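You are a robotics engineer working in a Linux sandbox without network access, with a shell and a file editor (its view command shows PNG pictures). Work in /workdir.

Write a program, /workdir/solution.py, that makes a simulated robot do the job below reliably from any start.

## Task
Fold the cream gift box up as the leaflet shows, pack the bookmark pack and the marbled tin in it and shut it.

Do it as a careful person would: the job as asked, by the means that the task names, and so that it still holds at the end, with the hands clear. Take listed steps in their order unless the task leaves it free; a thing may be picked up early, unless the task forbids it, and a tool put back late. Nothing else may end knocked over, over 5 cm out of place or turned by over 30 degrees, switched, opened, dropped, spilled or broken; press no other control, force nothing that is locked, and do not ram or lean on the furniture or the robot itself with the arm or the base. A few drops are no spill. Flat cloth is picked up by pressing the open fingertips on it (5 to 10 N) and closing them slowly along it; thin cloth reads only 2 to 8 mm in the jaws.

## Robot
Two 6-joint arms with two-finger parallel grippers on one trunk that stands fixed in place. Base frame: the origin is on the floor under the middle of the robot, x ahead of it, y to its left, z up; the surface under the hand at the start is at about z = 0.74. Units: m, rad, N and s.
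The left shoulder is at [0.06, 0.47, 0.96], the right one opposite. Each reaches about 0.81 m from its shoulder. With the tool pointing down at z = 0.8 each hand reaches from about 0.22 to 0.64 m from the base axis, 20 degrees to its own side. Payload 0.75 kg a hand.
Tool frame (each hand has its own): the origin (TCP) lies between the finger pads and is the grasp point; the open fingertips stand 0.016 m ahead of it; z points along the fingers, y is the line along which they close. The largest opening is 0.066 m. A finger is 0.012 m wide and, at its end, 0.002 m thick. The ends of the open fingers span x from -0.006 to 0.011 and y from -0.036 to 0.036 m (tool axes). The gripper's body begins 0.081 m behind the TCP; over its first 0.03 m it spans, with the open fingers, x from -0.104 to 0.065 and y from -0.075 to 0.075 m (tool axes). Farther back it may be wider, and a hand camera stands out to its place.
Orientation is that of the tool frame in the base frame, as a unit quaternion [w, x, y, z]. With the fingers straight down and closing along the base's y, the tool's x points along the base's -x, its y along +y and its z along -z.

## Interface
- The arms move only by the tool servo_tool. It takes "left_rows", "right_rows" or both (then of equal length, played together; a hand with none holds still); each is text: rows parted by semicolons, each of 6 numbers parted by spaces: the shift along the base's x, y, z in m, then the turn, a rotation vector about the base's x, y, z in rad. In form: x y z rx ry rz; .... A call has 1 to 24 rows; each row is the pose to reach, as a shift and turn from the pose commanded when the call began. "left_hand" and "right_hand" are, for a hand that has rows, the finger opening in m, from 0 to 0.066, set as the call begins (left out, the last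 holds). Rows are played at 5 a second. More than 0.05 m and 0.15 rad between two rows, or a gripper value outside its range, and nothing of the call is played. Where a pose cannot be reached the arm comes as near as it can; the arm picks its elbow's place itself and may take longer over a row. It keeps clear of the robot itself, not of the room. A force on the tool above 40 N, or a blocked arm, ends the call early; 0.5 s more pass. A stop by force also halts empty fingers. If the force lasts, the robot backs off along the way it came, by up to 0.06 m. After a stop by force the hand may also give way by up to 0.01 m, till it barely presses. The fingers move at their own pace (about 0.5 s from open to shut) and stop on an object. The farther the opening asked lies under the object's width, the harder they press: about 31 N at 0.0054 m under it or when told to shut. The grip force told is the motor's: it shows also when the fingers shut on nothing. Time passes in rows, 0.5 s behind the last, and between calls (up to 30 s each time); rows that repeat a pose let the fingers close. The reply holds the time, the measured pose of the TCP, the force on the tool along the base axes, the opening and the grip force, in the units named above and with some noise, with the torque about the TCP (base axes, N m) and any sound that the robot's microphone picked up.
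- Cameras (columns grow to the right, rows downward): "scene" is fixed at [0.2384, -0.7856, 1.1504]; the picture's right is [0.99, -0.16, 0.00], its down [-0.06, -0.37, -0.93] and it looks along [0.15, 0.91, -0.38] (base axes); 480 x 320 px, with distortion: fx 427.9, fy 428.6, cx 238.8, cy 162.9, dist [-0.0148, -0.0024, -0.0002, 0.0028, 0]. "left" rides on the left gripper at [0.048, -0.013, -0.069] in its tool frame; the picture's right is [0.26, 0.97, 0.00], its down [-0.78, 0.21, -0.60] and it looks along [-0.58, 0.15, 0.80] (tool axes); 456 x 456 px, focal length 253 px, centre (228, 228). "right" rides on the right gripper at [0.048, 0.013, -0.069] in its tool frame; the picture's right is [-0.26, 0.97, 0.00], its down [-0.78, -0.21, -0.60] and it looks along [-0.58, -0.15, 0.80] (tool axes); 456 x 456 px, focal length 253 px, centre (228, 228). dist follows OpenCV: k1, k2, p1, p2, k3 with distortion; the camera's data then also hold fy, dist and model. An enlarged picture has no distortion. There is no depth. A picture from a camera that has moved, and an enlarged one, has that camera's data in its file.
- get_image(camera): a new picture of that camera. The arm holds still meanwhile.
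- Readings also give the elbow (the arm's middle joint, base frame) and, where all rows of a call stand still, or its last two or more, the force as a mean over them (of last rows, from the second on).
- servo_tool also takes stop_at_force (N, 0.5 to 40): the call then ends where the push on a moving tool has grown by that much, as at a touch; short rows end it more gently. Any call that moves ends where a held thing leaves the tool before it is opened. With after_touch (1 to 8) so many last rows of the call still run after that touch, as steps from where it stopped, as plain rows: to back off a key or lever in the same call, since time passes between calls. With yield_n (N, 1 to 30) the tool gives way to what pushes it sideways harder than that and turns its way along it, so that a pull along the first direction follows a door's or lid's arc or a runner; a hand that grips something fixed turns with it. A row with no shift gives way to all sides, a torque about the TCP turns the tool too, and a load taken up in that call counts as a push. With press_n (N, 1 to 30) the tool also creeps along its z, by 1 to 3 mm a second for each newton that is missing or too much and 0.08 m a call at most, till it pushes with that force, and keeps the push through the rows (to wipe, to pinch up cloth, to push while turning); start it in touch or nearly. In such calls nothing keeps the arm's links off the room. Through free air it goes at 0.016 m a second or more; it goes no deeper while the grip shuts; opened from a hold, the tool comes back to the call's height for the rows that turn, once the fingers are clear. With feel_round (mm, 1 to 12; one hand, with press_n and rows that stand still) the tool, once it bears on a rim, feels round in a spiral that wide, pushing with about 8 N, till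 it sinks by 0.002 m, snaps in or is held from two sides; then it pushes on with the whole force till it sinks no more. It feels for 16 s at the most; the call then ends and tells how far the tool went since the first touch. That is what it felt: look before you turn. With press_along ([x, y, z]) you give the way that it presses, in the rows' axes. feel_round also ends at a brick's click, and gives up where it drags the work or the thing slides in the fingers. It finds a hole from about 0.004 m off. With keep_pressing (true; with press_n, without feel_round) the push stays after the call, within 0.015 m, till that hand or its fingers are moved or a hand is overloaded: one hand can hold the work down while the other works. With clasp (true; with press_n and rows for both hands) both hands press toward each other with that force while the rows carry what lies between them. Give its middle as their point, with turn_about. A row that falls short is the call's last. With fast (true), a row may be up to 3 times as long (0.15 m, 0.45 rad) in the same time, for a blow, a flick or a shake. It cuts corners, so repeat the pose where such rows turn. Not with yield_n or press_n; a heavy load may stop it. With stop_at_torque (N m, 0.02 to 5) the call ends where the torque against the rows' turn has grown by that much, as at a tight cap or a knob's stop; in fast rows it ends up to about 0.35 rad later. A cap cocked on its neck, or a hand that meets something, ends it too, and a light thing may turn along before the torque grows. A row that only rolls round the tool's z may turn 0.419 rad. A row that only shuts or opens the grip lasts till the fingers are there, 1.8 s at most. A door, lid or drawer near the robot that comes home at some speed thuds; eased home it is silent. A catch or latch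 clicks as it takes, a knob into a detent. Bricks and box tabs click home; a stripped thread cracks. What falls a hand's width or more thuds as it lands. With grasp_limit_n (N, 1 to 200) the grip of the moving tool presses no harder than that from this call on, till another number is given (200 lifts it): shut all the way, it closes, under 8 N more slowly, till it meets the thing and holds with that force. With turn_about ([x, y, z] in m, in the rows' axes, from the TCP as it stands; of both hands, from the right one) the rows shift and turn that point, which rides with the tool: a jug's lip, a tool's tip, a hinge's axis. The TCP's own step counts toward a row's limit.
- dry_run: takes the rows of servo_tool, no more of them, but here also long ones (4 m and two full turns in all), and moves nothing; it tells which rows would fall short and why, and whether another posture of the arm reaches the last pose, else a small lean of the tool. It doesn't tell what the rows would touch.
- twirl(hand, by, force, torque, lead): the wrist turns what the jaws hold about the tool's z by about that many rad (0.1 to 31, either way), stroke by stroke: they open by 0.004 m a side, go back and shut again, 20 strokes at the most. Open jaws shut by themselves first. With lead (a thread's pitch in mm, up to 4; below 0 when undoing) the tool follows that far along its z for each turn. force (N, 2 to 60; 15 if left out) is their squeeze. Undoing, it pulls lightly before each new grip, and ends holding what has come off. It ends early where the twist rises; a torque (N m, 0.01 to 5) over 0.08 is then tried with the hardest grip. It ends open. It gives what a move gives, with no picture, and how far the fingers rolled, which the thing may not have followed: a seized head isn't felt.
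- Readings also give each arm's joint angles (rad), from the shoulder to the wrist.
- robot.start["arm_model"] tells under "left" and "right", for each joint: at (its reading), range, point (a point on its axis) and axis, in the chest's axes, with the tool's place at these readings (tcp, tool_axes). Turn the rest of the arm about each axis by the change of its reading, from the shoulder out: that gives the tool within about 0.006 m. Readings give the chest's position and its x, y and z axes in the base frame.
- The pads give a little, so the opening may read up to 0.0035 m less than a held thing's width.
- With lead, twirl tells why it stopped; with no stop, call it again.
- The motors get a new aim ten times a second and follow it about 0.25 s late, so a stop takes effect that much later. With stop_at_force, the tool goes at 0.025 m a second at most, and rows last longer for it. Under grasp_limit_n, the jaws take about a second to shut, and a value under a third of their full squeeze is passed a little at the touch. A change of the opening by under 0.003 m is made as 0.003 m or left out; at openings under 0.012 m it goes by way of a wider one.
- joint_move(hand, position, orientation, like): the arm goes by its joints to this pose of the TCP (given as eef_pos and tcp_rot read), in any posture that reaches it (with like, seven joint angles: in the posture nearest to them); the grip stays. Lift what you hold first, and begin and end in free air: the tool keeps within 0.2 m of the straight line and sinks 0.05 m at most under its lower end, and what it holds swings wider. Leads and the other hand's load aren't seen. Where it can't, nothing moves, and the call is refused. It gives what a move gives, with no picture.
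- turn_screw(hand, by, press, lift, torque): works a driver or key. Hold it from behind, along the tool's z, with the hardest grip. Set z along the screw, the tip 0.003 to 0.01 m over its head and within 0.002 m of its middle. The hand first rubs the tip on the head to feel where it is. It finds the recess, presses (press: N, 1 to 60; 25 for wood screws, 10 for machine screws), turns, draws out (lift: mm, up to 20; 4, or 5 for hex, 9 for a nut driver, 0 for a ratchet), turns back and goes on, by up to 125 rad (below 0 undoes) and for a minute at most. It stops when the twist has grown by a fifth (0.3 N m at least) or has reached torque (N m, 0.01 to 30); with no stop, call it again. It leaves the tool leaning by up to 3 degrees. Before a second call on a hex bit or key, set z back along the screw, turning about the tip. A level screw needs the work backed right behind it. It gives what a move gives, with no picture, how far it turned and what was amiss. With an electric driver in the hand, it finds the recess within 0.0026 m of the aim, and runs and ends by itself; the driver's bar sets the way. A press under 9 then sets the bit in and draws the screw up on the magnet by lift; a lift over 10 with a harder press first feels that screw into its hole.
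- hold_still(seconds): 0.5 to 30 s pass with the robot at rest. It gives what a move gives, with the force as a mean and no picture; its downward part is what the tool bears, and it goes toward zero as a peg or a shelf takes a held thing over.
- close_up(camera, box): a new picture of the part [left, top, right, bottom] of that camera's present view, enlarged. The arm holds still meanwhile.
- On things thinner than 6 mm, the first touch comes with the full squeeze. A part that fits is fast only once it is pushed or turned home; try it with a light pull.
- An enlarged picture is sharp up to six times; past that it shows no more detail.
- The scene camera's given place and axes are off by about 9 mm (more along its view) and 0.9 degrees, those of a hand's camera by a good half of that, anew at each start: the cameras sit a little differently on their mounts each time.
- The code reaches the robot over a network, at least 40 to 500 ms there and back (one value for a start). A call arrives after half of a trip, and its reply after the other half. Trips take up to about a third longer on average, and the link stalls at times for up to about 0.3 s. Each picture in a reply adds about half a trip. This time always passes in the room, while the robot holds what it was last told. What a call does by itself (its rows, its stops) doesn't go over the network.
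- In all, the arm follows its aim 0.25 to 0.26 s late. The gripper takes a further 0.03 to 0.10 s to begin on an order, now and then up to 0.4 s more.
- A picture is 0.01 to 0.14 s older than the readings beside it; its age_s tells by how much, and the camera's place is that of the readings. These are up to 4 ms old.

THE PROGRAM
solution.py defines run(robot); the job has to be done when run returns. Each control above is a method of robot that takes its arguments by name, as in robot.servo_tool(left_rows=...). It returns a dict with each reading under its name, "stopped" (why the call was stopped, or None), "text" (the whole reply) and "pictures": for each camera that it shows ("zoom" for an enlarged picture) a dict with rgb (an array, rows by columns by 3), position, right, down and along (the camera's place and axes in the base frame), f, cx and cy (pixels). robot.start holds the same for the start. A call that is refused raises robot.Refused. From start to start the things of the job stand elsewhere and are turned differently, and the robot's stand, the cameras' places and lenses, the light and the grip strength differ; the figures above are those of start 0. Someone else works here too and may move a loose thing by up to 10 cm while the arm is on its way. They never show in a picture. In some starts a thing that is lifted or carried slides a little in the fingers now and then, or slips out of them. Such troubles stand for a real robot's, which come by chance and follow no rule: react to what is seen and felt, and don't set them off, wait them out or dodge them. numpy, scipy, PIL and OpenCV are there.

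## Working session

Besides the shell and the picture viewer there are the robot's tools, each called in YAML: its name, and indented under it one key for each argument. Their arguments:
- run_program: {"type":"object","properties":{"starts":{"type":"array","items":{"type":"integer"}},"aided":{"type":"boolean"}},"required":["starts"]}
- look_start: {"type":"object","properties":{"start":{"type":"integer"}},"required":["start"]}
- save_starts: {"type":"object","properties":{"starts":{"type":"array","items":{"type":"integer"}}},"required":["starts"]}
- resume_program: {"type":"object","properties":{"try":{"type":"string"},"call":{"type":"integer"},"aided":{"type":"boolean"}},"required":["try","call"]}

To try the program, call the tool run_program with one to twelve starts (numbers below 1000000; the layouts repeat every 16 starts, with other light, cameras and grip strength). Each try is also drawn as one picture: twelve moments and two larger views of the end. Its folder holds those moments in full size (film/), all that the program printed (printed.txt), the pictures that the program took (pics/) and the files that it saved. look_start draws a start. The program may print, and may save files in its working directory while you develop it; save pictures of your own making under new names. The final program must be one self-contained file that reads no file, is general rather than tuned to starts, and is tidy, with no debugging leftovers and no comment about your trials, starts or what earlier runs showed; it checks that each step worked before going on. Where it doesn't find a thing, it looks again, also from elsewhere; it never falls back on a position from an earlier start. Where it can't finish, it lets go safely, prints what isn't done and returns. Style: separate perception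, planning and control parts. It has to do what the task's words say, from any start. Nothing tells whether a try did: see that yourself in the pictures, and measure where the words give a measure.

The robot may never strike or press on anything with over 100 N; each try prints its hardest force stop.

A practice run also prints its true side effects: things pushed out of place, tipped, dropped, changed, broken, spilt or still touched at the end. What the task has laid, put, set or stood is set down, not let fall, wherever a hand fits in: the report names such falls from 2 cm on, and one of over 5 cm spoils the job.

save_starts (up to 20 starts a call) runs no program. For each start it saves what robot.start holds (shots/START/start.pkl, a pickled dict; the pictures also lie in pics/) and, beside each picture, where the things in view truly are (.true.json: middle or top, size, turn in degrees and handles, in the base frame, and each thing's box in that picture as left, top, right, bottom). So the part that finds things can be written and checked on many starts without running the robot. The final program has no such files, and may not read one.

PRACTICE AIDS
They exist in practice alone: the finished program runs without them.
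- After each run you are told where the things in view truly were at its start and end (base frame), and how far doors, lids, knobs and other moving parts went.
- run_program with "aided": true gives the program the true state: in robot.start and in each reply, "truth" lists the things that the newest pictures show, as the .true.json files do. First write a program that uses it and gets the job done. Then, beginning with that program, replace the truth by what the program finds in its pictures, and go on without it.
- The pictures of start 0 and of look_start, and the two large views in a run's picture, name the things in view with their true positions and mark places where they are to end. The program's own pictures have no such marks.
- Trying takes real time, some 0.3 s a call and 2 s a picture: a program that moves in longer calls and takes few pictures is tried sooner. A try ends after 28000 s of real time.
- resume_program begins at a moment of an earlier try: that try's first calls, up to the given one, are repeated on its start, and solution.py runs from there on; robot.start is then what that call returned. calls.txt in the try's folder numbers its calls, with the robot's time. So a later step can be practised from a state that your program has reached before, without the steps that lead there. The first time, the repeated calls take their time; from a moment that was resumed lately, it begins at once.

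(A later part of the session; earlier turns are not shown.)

```bash
cd /workdir; grep -n "^def " dev/prim.py; cat dev/e15.py dev/e25.py dev/e27.py; grep -n "def box_frame" -A14 dev/ctl1.py; cat tmp/lib.py; grep -n "def true_spot" -A12 tmp/t2.py
```

```text
2:def setup12(b):
5:def frame(b):
7:def W(b,x,y,z): return b.C+b.Y@np.array([x,y,z])/1000
8:def loc(b,p): return np.round(b.Y.T@(p-b.C)*1000,1)
9:def down(yv): return np.stack([np.cross(yv,-Z),yv,-Z],1)
10:def say(b,tag,h,only=None):
17:def opening(a,L,hh,phi):
20:def claw(b,h,H,e,L,th0,a,phi,F,lean,s,N=15,f0=-2.0,squeeze=None,hold=0,name='',da=8.4,fast=False):
44:def drag(b,h,grip,C2,yaw2,R0):
52:def lean_tool(b,h,yv,leanv):
55:def hold_on(b,h,P,R,N=12):
58:def lift(b,h,dz=0.08,**k):
60:def ear(b,h,sx,sy,s,leanv=(0,0),peak=165,hold=0,name='',r=42,zt=28,M=0.06):
78:def chk(h,g):
81:def park(b,h,y=230,z=130):
83:def scoop(b,h,x=0,N=8):
98:def swing(h,a,c,m):
104:def go(b,hands={},**g):
108:def claw2(b,h,H,e,L,th0,a,phi,s,lean=0,N=18,F=12,over=0,hold=0,name='',side=0,top=None):
127:def scoop2(b,h,x=0,t0=40,r=38):
145:def scoop3(b,h,g,x=0,t0=40,r=38,ri=35,pics=False):
165:def go(b,hands={},**g):
174:def go(b,hands={},**g):
183:def fold(b,h,nm,H,e,L,amax):
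188:def strip(b,h,g,x=0,ri=35,pics=False):
226:def hold2(b,h,P,lean,s,N=10):
230:def ear2(b,h,sx,sy,s,leanv=(0,0),peak=165,hold=0,name='',r=42,zt=28,M=0.06):
247:def strip2(b,h,g,x=0,ri=35,t=40,pics=False):
280:def chain(h1,h2,h3,r,off=1.4):
283:def lead(b,h,path,off,gain=.8,lim=.012,**k):
288:def snd(b): [print('   ',l) for l in b.last['text'].split('\n') if not l.startswith(('left','right','chest','time','stops'))][:3]
289:def pickplace(b,h,nm,dst,yv):
305:def claw3(b,h,H,e,L,th0,a,phi,s=None,N=12,F=12,over=0,hold=0,name='',ao=32):
330:def claw4(b,h,H,e,L,th0,a,phi,s=None,N=12,F=12,over=0,hold=0,name=''):
355:def lidpt(bw,l,s,d=0):
359:def ear3(b,h,sx,sy,s,th0,leanv=(0,0),peak=165,hold=2,name='',r=42,zt=30,M=0.06):
def run(robot):
    b=restore(robot,'038_start12',146); b.call('get_image',camera='scene'); h='right'; x=0; g='left'
    try:
        frame(b); ew=b.Y@np.array([0,1.,0]); k=b.Y@np.array([1.,0,0])
        snd=lambda: [print('   ',l) for l in b.last['text'].split('\n') if not l.startswith(('left','right','chest','time','stops'))][:3]
        R=lambda t: rv(k*t*D)@down(ew)
        I=lambda p,t,w,F=(0,0): tip(W(b,x,*p),R(t),w/2000,F=b.Y@np.array([0,-F[0],F[1]]))
        fl=np.array([-np.sin(20*D),np.cos(20*D)]); nf=np.array([fl[1],-fl[0]]); off=np.zeros(3)
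        push=lambda a: chain(a,14+a/15,10,44)-fl*12-nf*3 if a<44 else chain(a,14+a/15,10,32,3.4)
        e=lead(b,h,[I(push(a),40,44,(1.5,0)) for a in np.linspace(28,68,6)],off,hands={h:.044},step=.016); say(b,'up68 %s'%e,h)
        e=lead(b,h,[I(push(a),40,44,(1.5,0)) for a in (78,88)],off,step=.012); say(b,'up88 %s'%e,h)
        e=lead(b,h,[I(chain(88,a,14,32,3.4),40-a/5,44,(1.5,1)) for a in (30,42)],off,step=.012); say(b,'over1 %s'%e,h)
        e=lead(b,h,[I(chain(86,56,17,32,3),27,44,(1,3)),I(chain(84,70,20,33,2.5),22,44,(0,4))],off,step=.012); say(b,'over2 %s'%e,h)
        q,Rl=b.a[g].goal[:2]
        b.move(**{g:[(q+Z*.006,Rl),(q+Z*.06+ew*.03,Rl),(q+Z*.08+ew*.09,Rl)]}); say(b,' free',h)
        e=lead(b,h,[I(chain(85,82,22,33,2),12,44,(0,4))],off,step=.008,astep=.1); say(b,'e10 %s'%e,h)
        e=lead(b,h,[I(chain(86,90,30,33),0,39,(0,4))],off,hands={h:.039},step=.008,astep=.1); say(b,'e30 %s'%e,h)
        e=lead(b,h,[I(chain(89,92,58,33),-3,27,(0,3))],off,hands={h:.027},step=.008,astep=.1); say(b,'e60 %s'%e,h)
        b.move(right=I((-58.5,17)+off[1:]*1e3,-3,9.5,(0,3)),hands={h:0.0},hold=5,step=.005); say(b,'pinch',h); snd()
        for t in (5,-5):
            b.move(right=I((-58.5,17)+off[1:]*1e3,t,9.5,(0,5)),hold=1,astep=.06); say(b,'roll',h); snd()
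        b.move(right=I((-58.5,17),0,9.5),hands={h:0.024},hold=3); say(b,'open',h); snd()
    finally: b.save()
def run(robot):
    b=restore(robot,'044_start12',211); b.call('get_image',camera='scene'); h='left'; g='right'
    try:
        claw4(b,h,(0,236.5),(0,1),39,b.T['lid flap']['now'],24,46,N=12,name='flap')
        for nm,H,e in (('left lid wing',(-87,185),(-1,0)),('right lid wing',(87,185),(1,0))):
            claw4(b,h,H,e,39,b.T[nm]['now'],33,46,N=16,over=22,hold=2,name=nm)
        frame(b); Rr=lean_tool(b,g,(-1,0),(0,-35))
        go(b,right=tip(W(b,0,-58,80),Rr),hands={g:.06})
        b.move(right=[tip(W(b,0,-58,58),Rr)],free=True,step=.01); b.move(right=[tip(W(b,0,-58,52),Rr),tip(W(b,0,-58,52),Rr,F=Z*12)],hold=1)
        ear3(b,h,-1,1,-1,b.T['left back ear']['now'],name='lbe',peak=166)
        ear3(b,h,1,1,-1,b.T['right back ear']['now'],(0,15),name='rbe',peak=166)
        frame(b); go(b,left=tip(W(b,-87,200,110),lean_tool(b,h,(1,0),(0,0)))); lift(b,g,.05); hold2(b,g,(0,4),-30,1,12)
        frame(b); bw,l=b.T['back wall']['now'],b.T['lid']['now']
        u=lambda a: np.array([np.cos(a*D),np.sin(a*D)])
        G=lambda bw,l,f=0,z=0: tip(W(b,-87,*(lidpt(bw,l,92,22)+[0,z])),lean_tool(b,h,(1,0),(0,min(0,62-bw-l)*.6)),F=b.Y@np.r_[0,f*u(bw+l-80)])
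        go(b,left=G(bw,l,z=40),hands={h:.03}); b.move(left=G(bw,l),free=True,step=.015)
        b.move(left=G(bw,l),hands={h:0},hold=5,grasp_limit_n=12); say(b,'pinch',h)
        off=np.zeros(3)
        e=lead(b,h,[G(x,l+x/5,1) for x in np.linspace(bw,40,7)[1:]],off); say(b,'p40 %s'%e,h)
        e=lead(b,h,[G(x,l+8,1) for x in np.linspace(40,80,7)[1:]],off,hold=10); say(b,'p80 %s'%e,h)
        e=lead(b,h,[G(80-38*x,l+8-6*x,1-x) for x in np.linspace(0,1,7)[1:]],off); say(b,'back %s'%e,h)
        p,Rl=b.a[h].goal[:2]; b.move(left=[(p,Rl)]*2+[(p+Z*.05,Rl)],hands={h:.02},grasp_limit_n=200); say(b,'rest',h)
        lift(b,g,.07); frame(b); bw,l=b.T['back wall']['now'],b.T['lid']['now']
        R=lambda t: lean_tool(b,h,(0,1),(0,t))
        def A(bw,l,s,t=42,f=0,back=0):
            be=bw+l; K=lidpt(bw,l,124.3,-1.4); a=max(be,110-t)
            p=K-(124.3-s)*u(a)+2*u(a-90)+[back,0]
            return tip(W(b,0,*p),R(t),-.032,F=b.Y@np.r_[0,f*u(be-90)])
        Rr=lean_tool(b,g,(0,1),(0,-50)); p=A(bw,l,85,back=25)
        go(b,right=tip(W(b,0,-56,80),Rr),left=(p[0]+Z*.09,p[1]),hands={g:0,h:.064})
        b.move(right=[tip(W(b,0,-56,55),Rr)],left=p,free=True,step=.015); say(b,'above',g)
        b.move(right=[tip(W(b,0,-56,49),Rr),tip(W(b,0,-56,49),Rr,F=Z*4),tip(W(b,0,-56,49),Rr,F=Z*13)],hold=1); say(b,'top',g)
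        off[:]=0
        e=lead(b,h,[A(bw,l,85,back=5)]+[A(bw+(82-bw)*x,l+(22-l)*x,85+3*x,f=1.2*x) for x in np.linspace(0,1,8)],off); say(b,'p82 %s'%e,h)
        e=lead(b,h,[A(82+8*min(1,3*x),22+28*x,88-36*x,42-7*x,f=1.5+1.5*x) for x in np.linspace(0,1,8)[1:]],off); say(b,'l50 %s'%e,h)
        e=lead(b,h,[A(90,50+12*x,52+4*x,35,f=3) for x in np.linspace(0,1,4)[1:]],off); say(b,'l62 %s'%e,h); say(b,'R',g)
        shot(b,'scene',W(b,0,-10,60),0.13,'62')
    finally: b.save()
def run(robot):
    b=restore(robot,'053_start12',280); b.call('get_image',camera='scene'); h='left'; g='right'
    try:
        frame(b); u=lambda a: np.array([np.cos(a*D),np.sin(a*D)])
        A=lambda l,s,f=0,fy=0: tip(W(b,0,*lidpt(90,l,s,-3.4)),lean_tool(b,h,(0,1),(0,35)),-.032,F=b.Y@np.r_[0,f*u(l)+[fy,0]])
        Rr=lambda t: lean_tool(b,g,(0,1),(0,-t))
        P=lambda y,z,t: tip(W(b,0,y,z),Rr(t))
        def Fl(l,f,r=27,out=3.4,F=0):
            a=90+l+f; return tip(W(b,0,*(lidpt(90,l,122.9)+r*u(a)+out*u(a-90))),Rr(40),F=b.Y@np.r_[0,F*u(a-90)])
        b.move(right=[P(-55,52,50),P(-55,57,50)],hold=1); say(b,'R up',g)
        b.move(right=[P(-100,62,50),P(-110,120,45),Fl(62,47,out=16)]); say(b,'R over',g); say(b,'L',h)
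        frame(b)
        off=np.zeros(3); l=b.T['lid']['now']
        e=lead(b,g,[Fl(l,f,F=(f-47)/14) for f in (47,57,67,77)],off); say(b,'f77 %s'%e,g); say(b,'L',h)
        o2=np.zeros(3)
        def both(st,tag,**k):
            gr=[Fl(l,f,F=(f-47)/14) for l,f,s in st]; gl=[A(l,s,3.5) for l,f,s in st]
            e=lead(b,g,gr,off,left=[(x[0]+o2,)+x[1:] for x in gl],**k); e2=gl[-1][0]+gl[-1][1]@TIP-b.a[h].tip(); o2[:]+=.8*e2
            say(b,tag+' %s'%e,g); say(b,'L %s'%np.round(b.Y.T@e2*1e3,1),h)
        both([(62,87,55),(64,97,55),(66,102,55)],'f102')
        both([(68,103,55),(70,104,55),(72,104,55)],'l72')
        both([(74,102,55),(76,100,55)],'l76')
        shot(b,'scene',W(b,0,-30,60),0.1,'76')
        b.move(right=[P(-75,62,40),P(-110,80,40)]); say(b,'out',g)
        e=lead(b,h,[A(l,55,5) for l in (80,84,88,91)],o2); say(b,'home %s'%e,h)
        shot(b,'scene',W(b,0,-30,60),0.1,'home')
    finally: b.save()
139:def box_frame(b):
140-    T=b.T; c=np.array(T['box']['centre']); c[2]=0.74
141-    loc={'left side':(-91.5,0),'right side':(91.5,0),'front wall':(0,-66.6),'back wall':(0,66.6),'box':(0,0)}
142-    if abs(T['back wall']['now'])<3: loc['lid']=(0,113.6)
143-    if abs(T['back wall']['now'])<3 and abs(T['lid']['now'])<3: loc.update({'lid flap':(0,236.5),'left lid wing':(-87,175.3),'right lid wing':(87,175.3)})
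144-    if abs(T['front wall']['now'])<3: loc.update({'wall top':(0,-113.7)})
145-    ns=[n for n in loc if n in b.fresh]
146-    A=np.array([loc[n] for n in ns])/1000; B=np.array([T[n].get('pivot',T[n]['centre'])[:2] for n in ns])
147-    a=A-A.mean(0);bb=B-B.mean(0); y=np.arctan2((a[:,0]*bb[:,1]-a[:,1]*bb[:,0]).sum(),(a*bb).sum()) if len(ns)>2 else T['box']['yaw']*D
148-    Y=Rz(y); c[:2]=B.mean(0)-Y[:2,:2]@A.mean(0)
149-    return c,Y
150-def shot(b,cam,P,size,name,cal=None):
151-    "upright enlarged view of world point P, size = half width in m"
152-    if cam=='scene':
153-        c=b.r.start['pictures']['scene'] if 'scene' in b.r.start.get('pictures',{}) else b.scene
import sys,pickle,glob,time,json
for _f in sorted(glob.glob('/workdir/src/[a-z]_*.py')): exec(compile(open(_f).read(),_f,'exec'))
sys.path.insert(0,'/workdir/tools'); from mont import mont
np.set_printoptions(precision=2,suppress=True,linewidth=200)
def qmat(q): return Rotation.from_quat([q[1],q[2],q[3],q[0]]).as_matrix()
def draw(rgb,thing,values,camera,hidden=None,others=(),scale=1):
    im=(255*(rgb/255.)**.75).astype(np.uint8)
    if hidden is not None: im[hidden>0,2]=np.minimum(255,im[hidden>0,2].astype(int)+60)
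    im=cv2.resize(im,None,fx=scale,fy=scale,interpolation=cv2.INTER_CUBIC)
    e=Edges(thing,values,camera,1.5,others)
    for u in e.pixels: cv2.circle(im,tuple(np.clip((u+.5)*scale*4-2,-9999,9999).astype(int).tolist()),4,(255,0,0),-1,cv2.LINE_AA,2)
    return im
def truths(s):
    T={}
    for c in ('scene','left','right'):
        d=json.load(open(f'/workdir/shots/{s}/pics/000_{c}.true.json')); d=d if isinstance(d,list) else d['things']
        for t in d: T[t['name']]=t
    return T
3:def true_spot(T):
4-    loc={'left side':(-91.5,0),'right side':(91.5,0),'front wall':(0,-66.6),'back wall':(0,66.6),'lid':(0,113.6),'lid flap':(0,236.5),'left lid wing':(-87,175.3),'right lid wing':(87,175.3),'wall top':(0,-113.7)}
5-    T={k.replace('cream gift box','').strip():v for k,v in T.items()}
6-    ns=[n for n in loc if n in T]; A=np.array([loc[n] for n in ns]); B=1000*np.array([T[n]['pivot'][:2] for n in ns])
7-    a=A-A.mean(0);bb=B-B.mean(0); y=np.arctan2((a[:,0]*bb[:,1]-a[:,1]*bb[:,0]).sum(),(a*bb).sum())
8-    return np.r_[B.mean(0)-about(2,y)[:2,:2]@A.mean(0),y/DEG]
9-class R: pass
10-if __name__=='__main__':
11-  out={}
12-  for k in (0,2,7,10,12,15):
13-    d=pickle.load(open(f'runs/058_start{k}/survey.pkl','rb')); r=R(); r.start=d['start']; m=Motion(r); w=Watch(m)
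14-    sp=true_spot(d['truth']); w.box.values[:3]=sp; w.box.doubts[:3]=.01; print(k,sp); out[k]=(sp,{h:m.arms[h].eye for h in HANDS},[])
15-    for i,s in enumerate(d['shots']):
```

```bash
cd /workdir; sed -n 44,59p dev/prim.py; sed -n 226,229p dev/prim.py; sed -n 247,262p dev/prim.py; sed -n 283,375p dev/prim.py; cat dev/e14.py dev/e16.py; cat tmp/fake.py; cat tmp/t13.py
```

```text
def drag(b,h,grip,C2,yaw2,R0):
    frame(b); g=np.array([grip[0],grip[1],0])/1000
    P=lambda C,Y,z,n=0: tip(C+Y@g+Z*z/1000,Y@b.Y.T@R0,F=Z*n)
    go(b,**{h:P(b.C,b.Y,70)},hands={h:0.066})
    b.move(**{h:[P(b.C,b.Y,10),P(b.C,b.Y,3.5),P(b.C,b.Y,3.5,5)]})
    C2=np.array([C2[0],C2[1],.74]); Y2=Rz(yaw2*D)
    b.move(**{h:P(C2,Y2,3.5,5)},step=0.015,astep=.06)
    b.move(**{h:[P(C2,Y2,10),P(C2,Y2,70)]}); say(b,'drag',h)
def lean_tool(b,h,yv,leanv):
    "fingers down, closing along box direction yv, body leaning by the rotation towards box direction leanv (deg)"
    v=b.Y@np.array([leanv[0],leanv[1],0.]); return rv(np.cross(Z,v)*D)@down(b.Y@np.array([yv[0],yv[1],0.]))
def hold_on(b,h,P,R,N=12):
    go(b,**{h:tip(W(b,P[0],P[1],80),R)},hands={h:0.0})
    b.move(**{h:[tip(W(b,P[0],P[1],10),R),tip(W(b,P[0],P[1],4),R),tip(W(b,P[0],P[1],4),R,F=Z*N)]})
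def lift(b,h,dz=0.08,**k):
    p,R=b.a[h].goal[:2]; b.move(**{h:[(p+Z*.006,R),(p+Z*dz,R)]},**k)
def hold2(b,h,P,lean,s,N=10):
    R=lean_tool(b,h,(s,0),(0,lean))
    go(b,**{h:tip(W(b,P[0],P[1],70),R)},hands={h:0.06})
    b.move(**{h:[tip(W(b,P[0],P[1],10),R),tip(W(b,P[0],P[1],5),R),tip(W(b,P[0],P[1],5),R,F=Z*N)]})
def strip2(b,h,g,x=0,ri=35,t=40,pics=False):
    frame(b); ew=b.Y@np.array([0,1.,0]); k=b.Y@np.array([1.,0,0])
    R=lambda t: rv(k*t*D)@down(ew)
    def pt(h1,h2,h3,r,off=1.4):
        d=lambda a: np.array([-np.cos(a*D),np.sin(a*D)]); a=h1+h2+h3
        return np.array([-66.6,1.4])+47.1*d(h1)+6.7*d(h1+h2)+r*d(a)+off*d(a-90),d(a+90)
    def at(p,t,w,side,f=0,n=(0,0)): return tip(W(b,x,*p),R(t),side*w/2000,F=-b.Y@np.array([0,n[0],n[1]])*f)
    a2=b.T['wall top']['now']; a3=b.T['inner wall']['now']
    fl=np.array([-np.sin((t-20)*D),np.cos((t-20)*D)]); nf=np.array([fl[1],-fl[0]])
    def push(h1):
        m=min(1,h1/60); h2,h3=a2+20*m,a3+16*m
        if h1+h2+h3<110-t: return pt(h1,h2,h3,44)[0]-fl*12-nf*3
        return pt(h1,h2,h3,32,3.4)[0]
    p=push(0); p[1]=max(p[1],3); w=min(20,(p[1]-3)/np.sin(t*D))
    go(b,**{h:at(p+[-18,35],t,w,1)},hands={h:w/1000})
    b.move(**{h:[at(p+[-12,0],t,w,1),at(p,t,w,1)]+[at(push(a),t,w,1,2,nf) for a in (4,8,12,16,20)]},step=.012,grasp_limit_n=200); say(b,'lift',h)
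def lead(b,h,path,off,gain=.8,lim=.012,**k):
    "follow path with the running position correction off (updated in place)"
    r=b.move(**{h:[(g[0]+off,)+tuple(g[1:]) for g in path]},**k)
    e=path[-1][0]+path[-1][1]@TIP-b.a[h].tip(); off+=gain*e; np.clip(off,-lim,lim,out=off)
    return np.round(b.Y.T@e*1e3,1)
def snd(b): [print('   ',l) for l in b.last['text'].split('\n') if not l.startswith(('left','right','chest','time','stops'))][:3]
def pickplace(b,h,nm,dst,yv):
    frame(b); t=b.T[nm]; c=np.array(t['centre']); c[2]=.74
    Yd=b.Y@np.array([yv[0],yv[1],0.]); best=None
    for yaw in ([t['yaw']*D,t['yaw']*D+np.pi] if 'pack' in nm else np.arange(12)*30*D):
        for s in (1,-1):
            for ln in (0,10,-10,20,-20):
                R0=down(Rz(yaw)[:,0])@Ry(ln*D); R1=down(s*Yd)@Ry(ln*D); qs=[ik(h,c+Z*.02,R0),ik(h,W(b,*dst,20),R1)]
                cost=abs(ln)*.01+sum(10*max(q[1]-1.05,0)+max(abs(q[5])-2.5,0) for q in qs)+.05*abs(qs[0][5]-qs[1][5])
                if best is None or cost<best[0]: best=(cost,R0,R1,ln)
    _,R0,R1,ln=best; print('pick',nm,ln,_)
    go(b,**{h:tip(c+Z*.045,R0)},hands={h:.066})
    b.move(**{h:tip(c+Z*.005,R0)},step=.015); b.move(**{h:tip(c+Z*.005,R0)},hands={h:0.},hold=5,grasp_limit_n=14); say(b,'grip',h)
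    b.move(**{h:tip(c+Z*.085,R0)}); w=b.a[h].w
    b.move(**{h:swing(h,b.a[h].goal,tip(W(b,*dst,85),R1),12)},step=.045)
    b.move(**{h:[tip(W(b,*dst,20),R1),tip(W(b,*dst,8),R1)]},step=.015); say(b,'put',h)
    b.move(**{h:[tip(W(b,*dst,8),R1)]*2+[tip(W(b,*dst,90),R1)]},hands={h:min(w+.012,.066)},grasp_limit_n=200)
def claw3(b,h,H,e,L,th0,a,phi,s=None,N=12,F=12,over=0,hold=0,name='',ao=32):
    frame(b); Hw=W(b,H[0],H[1],0); ew=b.Y@np.array([e[0],e[1],0.]); k=np.cross(ew,Z)
    if s is None: s=min((1,-1),key=lambda s:max(abs(ik(h,Hw,rv(k*f*D)@down(s*ew))[5]) for f in (0,23,46)))
    R=lambda f: rv(k*f*D)@down(s*ew)
    A=lambda z,f,w,n=0,a=a: tip(Hw-ew*a/1000+Z*(z+2.5+2*np.sin(max(f,0)*D))/1000,R(f),-s*w/2000,F=Z*n)
    f0=0 if th0>4 else -2.5
    hh=L*np.sin(th0*D); w0=a+L*np.cos(th0*D)
    go(b,**{h:A(hh+20,f0,66)},hands={h:0.066})
    b.move(**{h:[A(10,f0,66),A(6,f0,66),A(0,f0,66),A(0,f0,66,N/2),A(0,f0,66,N)]},step=0.02)
    b.move(**{h:A(0,f0,w0,N)},hands={h:0.0},hold=3,grasp_limit_n=F); say(b,name+' close',h)
    w0=b.a[h].w*1000; a2=w0-L*np.cos(th0*D)
    fs=np.linspace(f0,phi,int(np.ceil((phi-f0)/8.4))+1)[1:]
    b.move(**{h:[A(0,f,opening(a2,L,hh,f*D),N) for f in fs]},astep=.149); say(b,'  roll',h)
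    w=b.a[h].w*1000
    if over:
        b.move(**{h:[A(0,phi,w+(4-w)*t,N*.7,a+(ao-a)*t) for t in (.2,.4,.6,.8,1)]},hands={h:0.0},hold=2,grasp_limit_n=over); say(b,'  over',h)
        b.move(**{h:A(-2,phi,4,N,ao)},hold=5*hold); say(b,'  held',h)
        d=loc(b,b.a[h].tip())-[H[0],H[1],1.4]; u=-(d[0]*e[0]+d[1]*e[1]); r=np.hypot(u,d[2]); t0=180-np.degrees(np.arctan2(d[2],u))
        P=lambda t,f,z=0: tip(Hw+ew*r*np.cos(t*D)/1000+Z*(1.4+z+r*np.sin(t*D))/1000,R(f))
        b.move(**{h:[P(t0+(97-t0)*x,phi+(7-phi)*x) for x in np.linspace(0,1,7)[1:]]},grasp_limit_n=200); say(b,'  back',h)
        b.move(**{h:[P(97,7)]*2+[P(97,7,40)]},hands={h:0.03})
    else:
        w2=min(66,max(w+16,50))
        b.move(**{h:[A(1,phi*.7,(w+w2)/2,3),A(4,phi*.5,w2),A(8,phi*.4,w2),A(L*.8+20,0,w2)]},hands={h:w2/1000},grasp_limit_n=200)
    say(b,'  open',h)
def claw4(b,h,H,e,L,th0,a,phi,s=None,N=12,F=12,over=0,hold=0,name=''):
    frame(b); Hw=W(b,H[0],H[1],0); ew=b.Y@np.array([e[0],e[1],0.]); k=np.cross(ew,Z)
    if s is None: s=min((1,-1),key=lambda s:max(abs(ik(h,Hw,rv(k*f*D)@down(s*ew))[5]) for f in (0,23,46)))
    R=lambda f: rv(k*f*D)@down(s*ew)
    A=lambda z,f,w,n=0,a=a: tip(Hw-ew*a/1000+Z*(z+2.5+2*np.sin(max(f,0)*D))/1000,R(f),-s*w/2000,F=Z*n)
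    f0=0 if th0>4 else -2.5
    hh=L*np.sin(th0*D); w0=a+L*np.cos(th0*D)
    go(b,**{h:A(hh+20,f0,66)},hands={h:0.066})
    b.move(**{h:[A(10,f0,66),A(6,f0,66),A(0,f0,66),A(0,f0,66,N/2),A(0,f0,66,N)]},step=0.02)
    b.move(**{h:A(0,f0,w0,N)},hands={h:0.0},hold=3,grasp_limit_n=F); say(b,name+' close',h)
    w0=b.a[h].w*1000; a2=w0-L*np.cos(th0*D)
    fs=np.linspace(f0,phi,int(np.ceil((phi-f0)/8.4))+1)[1:]
    b.move(**{h:[A(0,f,opening(a2,L,hh,f*D),N) for f in fs]},astep=.149); say(b,'  roll',h)
    w=b.a[h].w*1000
    if over:
        b.move(**{h:A(0,phi,7,N)},hands={h:0.0},hold=4+5*hold,grasp_limit_n=over); say(b,'  over',h)
        w=b.a[h].w*1000
        b.move(**{h:A(0,phi-2,17,5)},hands={h:.017},grasp_limit_n=200)
        b.move(**{h:A(0,phi-8,27,4)},hands={h:.027})
        b.move(**{h:[A(0,28,38,3),A(2,18,38),A(8,10,38)]},hands={h:.038},astep=.149); say(b,'  loose',h)
        b.move(**{h:[A(10,8,50),A(L+15,0,50)]},hands={h:.05},astep=.149)
    else:
        w2=min(66,max(w+16,50))
        b.move(**{h:[A(1,phi*.7,(w+w2)/2,3),A(4,phi*.5,w2),A(8,phi*.4,w2),A(L*.8+20,0,w2)]},hands={h:w2/1000},grasp_limit_n=200)
    say(b,'  open',h)
def lidpt(bw,l,s,d=0):
    "point of the lid in the box's y-z plane: s from its hinge, d towards its inner side"
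    u=lambda a: np.array([np.cos(a*D),np.sin(a*D)])
    return np.array([66.6,1.4])+47*u(bw)+s*u(bw+l)+d*u(bw+l+90)
def ear3(b,h,sx,sy,s,th0,leanv=(0,0),peak=165,hold=2,name='',r=42,zt=30,M=0.06):
    frame(b); al=b.T['right side' if sx>0 else 'left side']['now']*D
    lv=np.array([leanv[0],leanv[1],0.])
    def P(th,z=zt,out=0,m=0):
        th*=D; d=np.array([-sx*np.sin(th),sy*np.cos(th),0]); n=np.array([-sx*np.cos(th),-sy*np.sin(th),0])
        R=lean_tool(b,h,s*n,d*(d@lv))
        p=np.array([sx*(91.5+out),sy*63.2,z])+d*r
        return tip(W(b,*p),R,F=-b.Y@n*m/(r/1000))
    o=zt/np.tan(al); rest=.56*(peak-12)+6; off=np.zeros(3)
    go(b,**{h:P(th0,75,o+2)},hands={h:0.03})
    b.move(**{h:P(th0,zt,o+2)},free=True)
    b.move(**{h:P(th0,zt,o*.5)},hands={h:0.004},hold=2,grasp_limit_n=25); say(b,name+' fork',h)
    ths=np.linspace(th0,peak-15,int((peak-th0)/8))[1:]
    e=lead(b,h,[P(t,zt,o*.5*max(0,1-t/40),M) for t in ths],off,astep=.149); say(b,'  turned %s'%e,h)
    e=lead(b,h,[P(t,zt,0,M) for t in (peak-7,peak)],off,astep=.149,hold=5*hold); say(b,'  peak %s'%e,h)
    b.move(**{h:[P(t,zt,0,M*(t-rest)/(peak-rest)) for t in np.linspace(peak,rest,10)[1:]]},astep=.149); say(b,'  back',h)
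    b.move(**{h:[P(rest,zt,o*.5)]*2+[P(rest,75,o)]},hands={h:0.025},grasp_limit_n=200); say(b,'  open',h)
def run(robot):
    b=restore(robot,'036_start12',61); b.call('get_image',camera='scene')
    try:
        frame(b); lift(b,'left',.03)
        drag(b,'left',(0,140),(0.40,0.16),0,lean_tool(b,'left',(1,0),(0,15))); frame(b)
        for st in range(3):
            th=b.T['wall top']['now']+b.T['inner wall']['now']; a=min(61-47.3*np.cos(th*D),24)
            claw2(b,'left',(0,-117),(0,-1),47.3,th,a,42 if th>4 else 32,None,N=13,F=15,name='inner')
            if b.T['wall top']['now']+b.T['inner wall']['now']>22: break
        lift(b,'left',.03)
        drag(b,'left',(0,140),(0.39,0.01),0,lean_tool(b,'left',(1,0),(0,15))); frame(b)
        go(b,left=tip(W(b,0,160,110),lean_tool(b,'left',(1,0),(0,15))))
        hold2(b,'right',(0,-90),-35,-1)
        ear2(b,'left',-1,1,-1,peak=155,name='lbe')
        ear2(b,'left',1,1,-1,(0,15),peak=155,name='rbe')
        lift(b,'right'); frame(b)
        go(b,right=tip(W(b,0,-200,130),lean_tool(b,'right',(-1,0),(0,-10))),left=tip(W(b,0,180,100),lean_tool(b,'left',(1,0),(0,20))))
        hold2(b,'left',(0,100),35,1)
        ear2(b,'right',-1,-1,1,name='lfe',peak=135)
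        ear2(b,'right',1,-1,1,(-8,-20),name='rfe',peak=135)
        lift(b,'left',.05); go(b,right=tip(W(b,0,-200,100),lean_tool(b,'right',(0,1),(0,-30))))
        drag(b,'left',(0,140),(0.39,0.06),0,lean_tool(b,'left',(1,0),(0,15))); frame(b)
        hold2(b,'left',(0,5),38,1,12); say(b,'hold','left')
        strip2(b,'right','left',pics=True)
    finally: b.save()
def run(robot):
    b=restore(robot,'042_start12',159); b.call('get_image',camera='scene'); h='right'
    try:
        lift(b,h,.07); frame(b)
        R=lean_tool(b,h,(-1,0),(0,-10))
        go(b,right=tip(W(b,0,-62,65),R),hands={h:0.06})
        b.move(right=[tip(W(b,0,-62,55),R),tip(W(b,0,-62,51),R,F=Z*10)],hold=3,step=.005); say(b,'seat',h); snd(b)
        b.move(right=[tip(W(b,0,-62,50),R,F=Z*20)],hold=3,step=.005); say(b,'seat',h); snd(b)
        b.call('hold_still',seconds=5); say(b,'held',h); snd(b)
        lift(b,h); say(b,'up',h); park(b,h)
        drag(b,'left',(0,160),(0.41,0.02),0,lean_tool(b,'left',(1,0),(0,15)))
        for nm,H,e in (('left lid wing',(-87,185),(-1,0)),('right lid wing',(87,185),(1,0)),('lid flap',(0,236.5),(0,1))):
            for st in range(4):
                th=b.T[nm]['now']; last=th>(15 if 'wing' in nm else 15); a=min(60-39*np.cos(th*D),32 if last else 24); w='wing' in nm and last
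                claw2(b,'left',H,e,39,th,a,46 if last else 38,None,N=12,over=22 if w else 0,hold=3 if w else 0,name=nm)
                if last: break
        park(b,'left')
        pickplace(b,'right','bookmark pack',(-28,-15),(0,1))
        pickplace(b,'right','marbled tin',(53,-5),(0,1))
    finally: b.save()
import sys; sys.path.insert(0,'/workdir/tmp')
from lib import *
class Fake:
    "kinematic stand-in: arms follow exactly; pictures are the start pictures"
    class Refused(Exception): pass
    def __init__(s,k):
        s.start=pickle.load(open(f'/workdir/shots/{k}/start.pkl','rb')); s.p={h:(np.array(s.start[h+'_eef_pos']),qmat(s.start[h+'_tcp_rot'])) for h in HANDS}; s.t=0; s.n=0; s.w={h:.066 for h in HANDS}
    def servo_tool(s,**k):
        s.n+=1
        for h in HANDS:
            if h+'_rows' in k:
                R=np.array([[float(x) for x in r.split()] for r in k[h+'_rows'].split(';')]); assert len(R)<=24
                d=np.diff(np.vstack([np.zeros(6),R]),axis=0); assert np.linalg.norm(d[:,:3],axis=1).max()<(.15 if k.get('fast') else .05)
                s.p[h]=(s.p[h][0]+R[-1,:3],rotation(R[-1,3:])@s.p[h][1]); s.w[h]=k.get(h+'_hand',s.w[h])
        s.t+=len(R)*.2+.5
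        r={'stopped':None,'text':''}
        for h in HANDS: r.update({h+'_eef_pos':s.p[h][0],h+'_tcp_rot':np.roll(Rotation.from_matrix(s.p[h][1]).as_quat(),1),h+'_width':s.w[h]})
        return r
    def get_image(s,camera): return {'text':'','pictures':{camera:s.start['pictures'][camera]}}
if __name__=='__main__':
  for k in (12,7,10):
    r=Fake(k); w=Worker(r); w.watch.sight_blank=lambda shot: print(shot.hand,w.arms[shot.hand].goal.tip,w.arms[shot.hand].joints) or 1
    t=time.time(); w.survey(); print(r.t,r.n,time.time()-t,w.box.spot)
import sys; sys.path.insert(0,'/workdir/tmp')
from lib import *
S=pickle.load(open('tmp/tins.pkl','rb'))
for col in ((70,140,65),(90,150,80)):
  COLOURS['green']=col
  for r in (23,23.5,24,24.5,25):
    Q=[];D=[]
    for k,L in S.items():
        it=Item('tin',51,51,20,[Slab('base',[r*heading(a) for a in range(0,360,10)],19.9,20,('green',)*3)]); it.values[:]=L[0]; P=[]
        for rgb,p,A,hid in L[1:]:
            v=View({'rgb':rgb},Camera(p,A,252.7,(227.5,227.5))); v.hidden=hid
            f=locate(it,v,20); Q.append(len(f.matched)/max(len(f.seen),1)); P.append(f.values[:2])
        D+=list(np.linalg.norm(P-np.median(P,0),axis=1))
    print(col,r,np.percentile(Q,[0,5,10,25,50]),np.percentile(D,[50,90,100]))
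```

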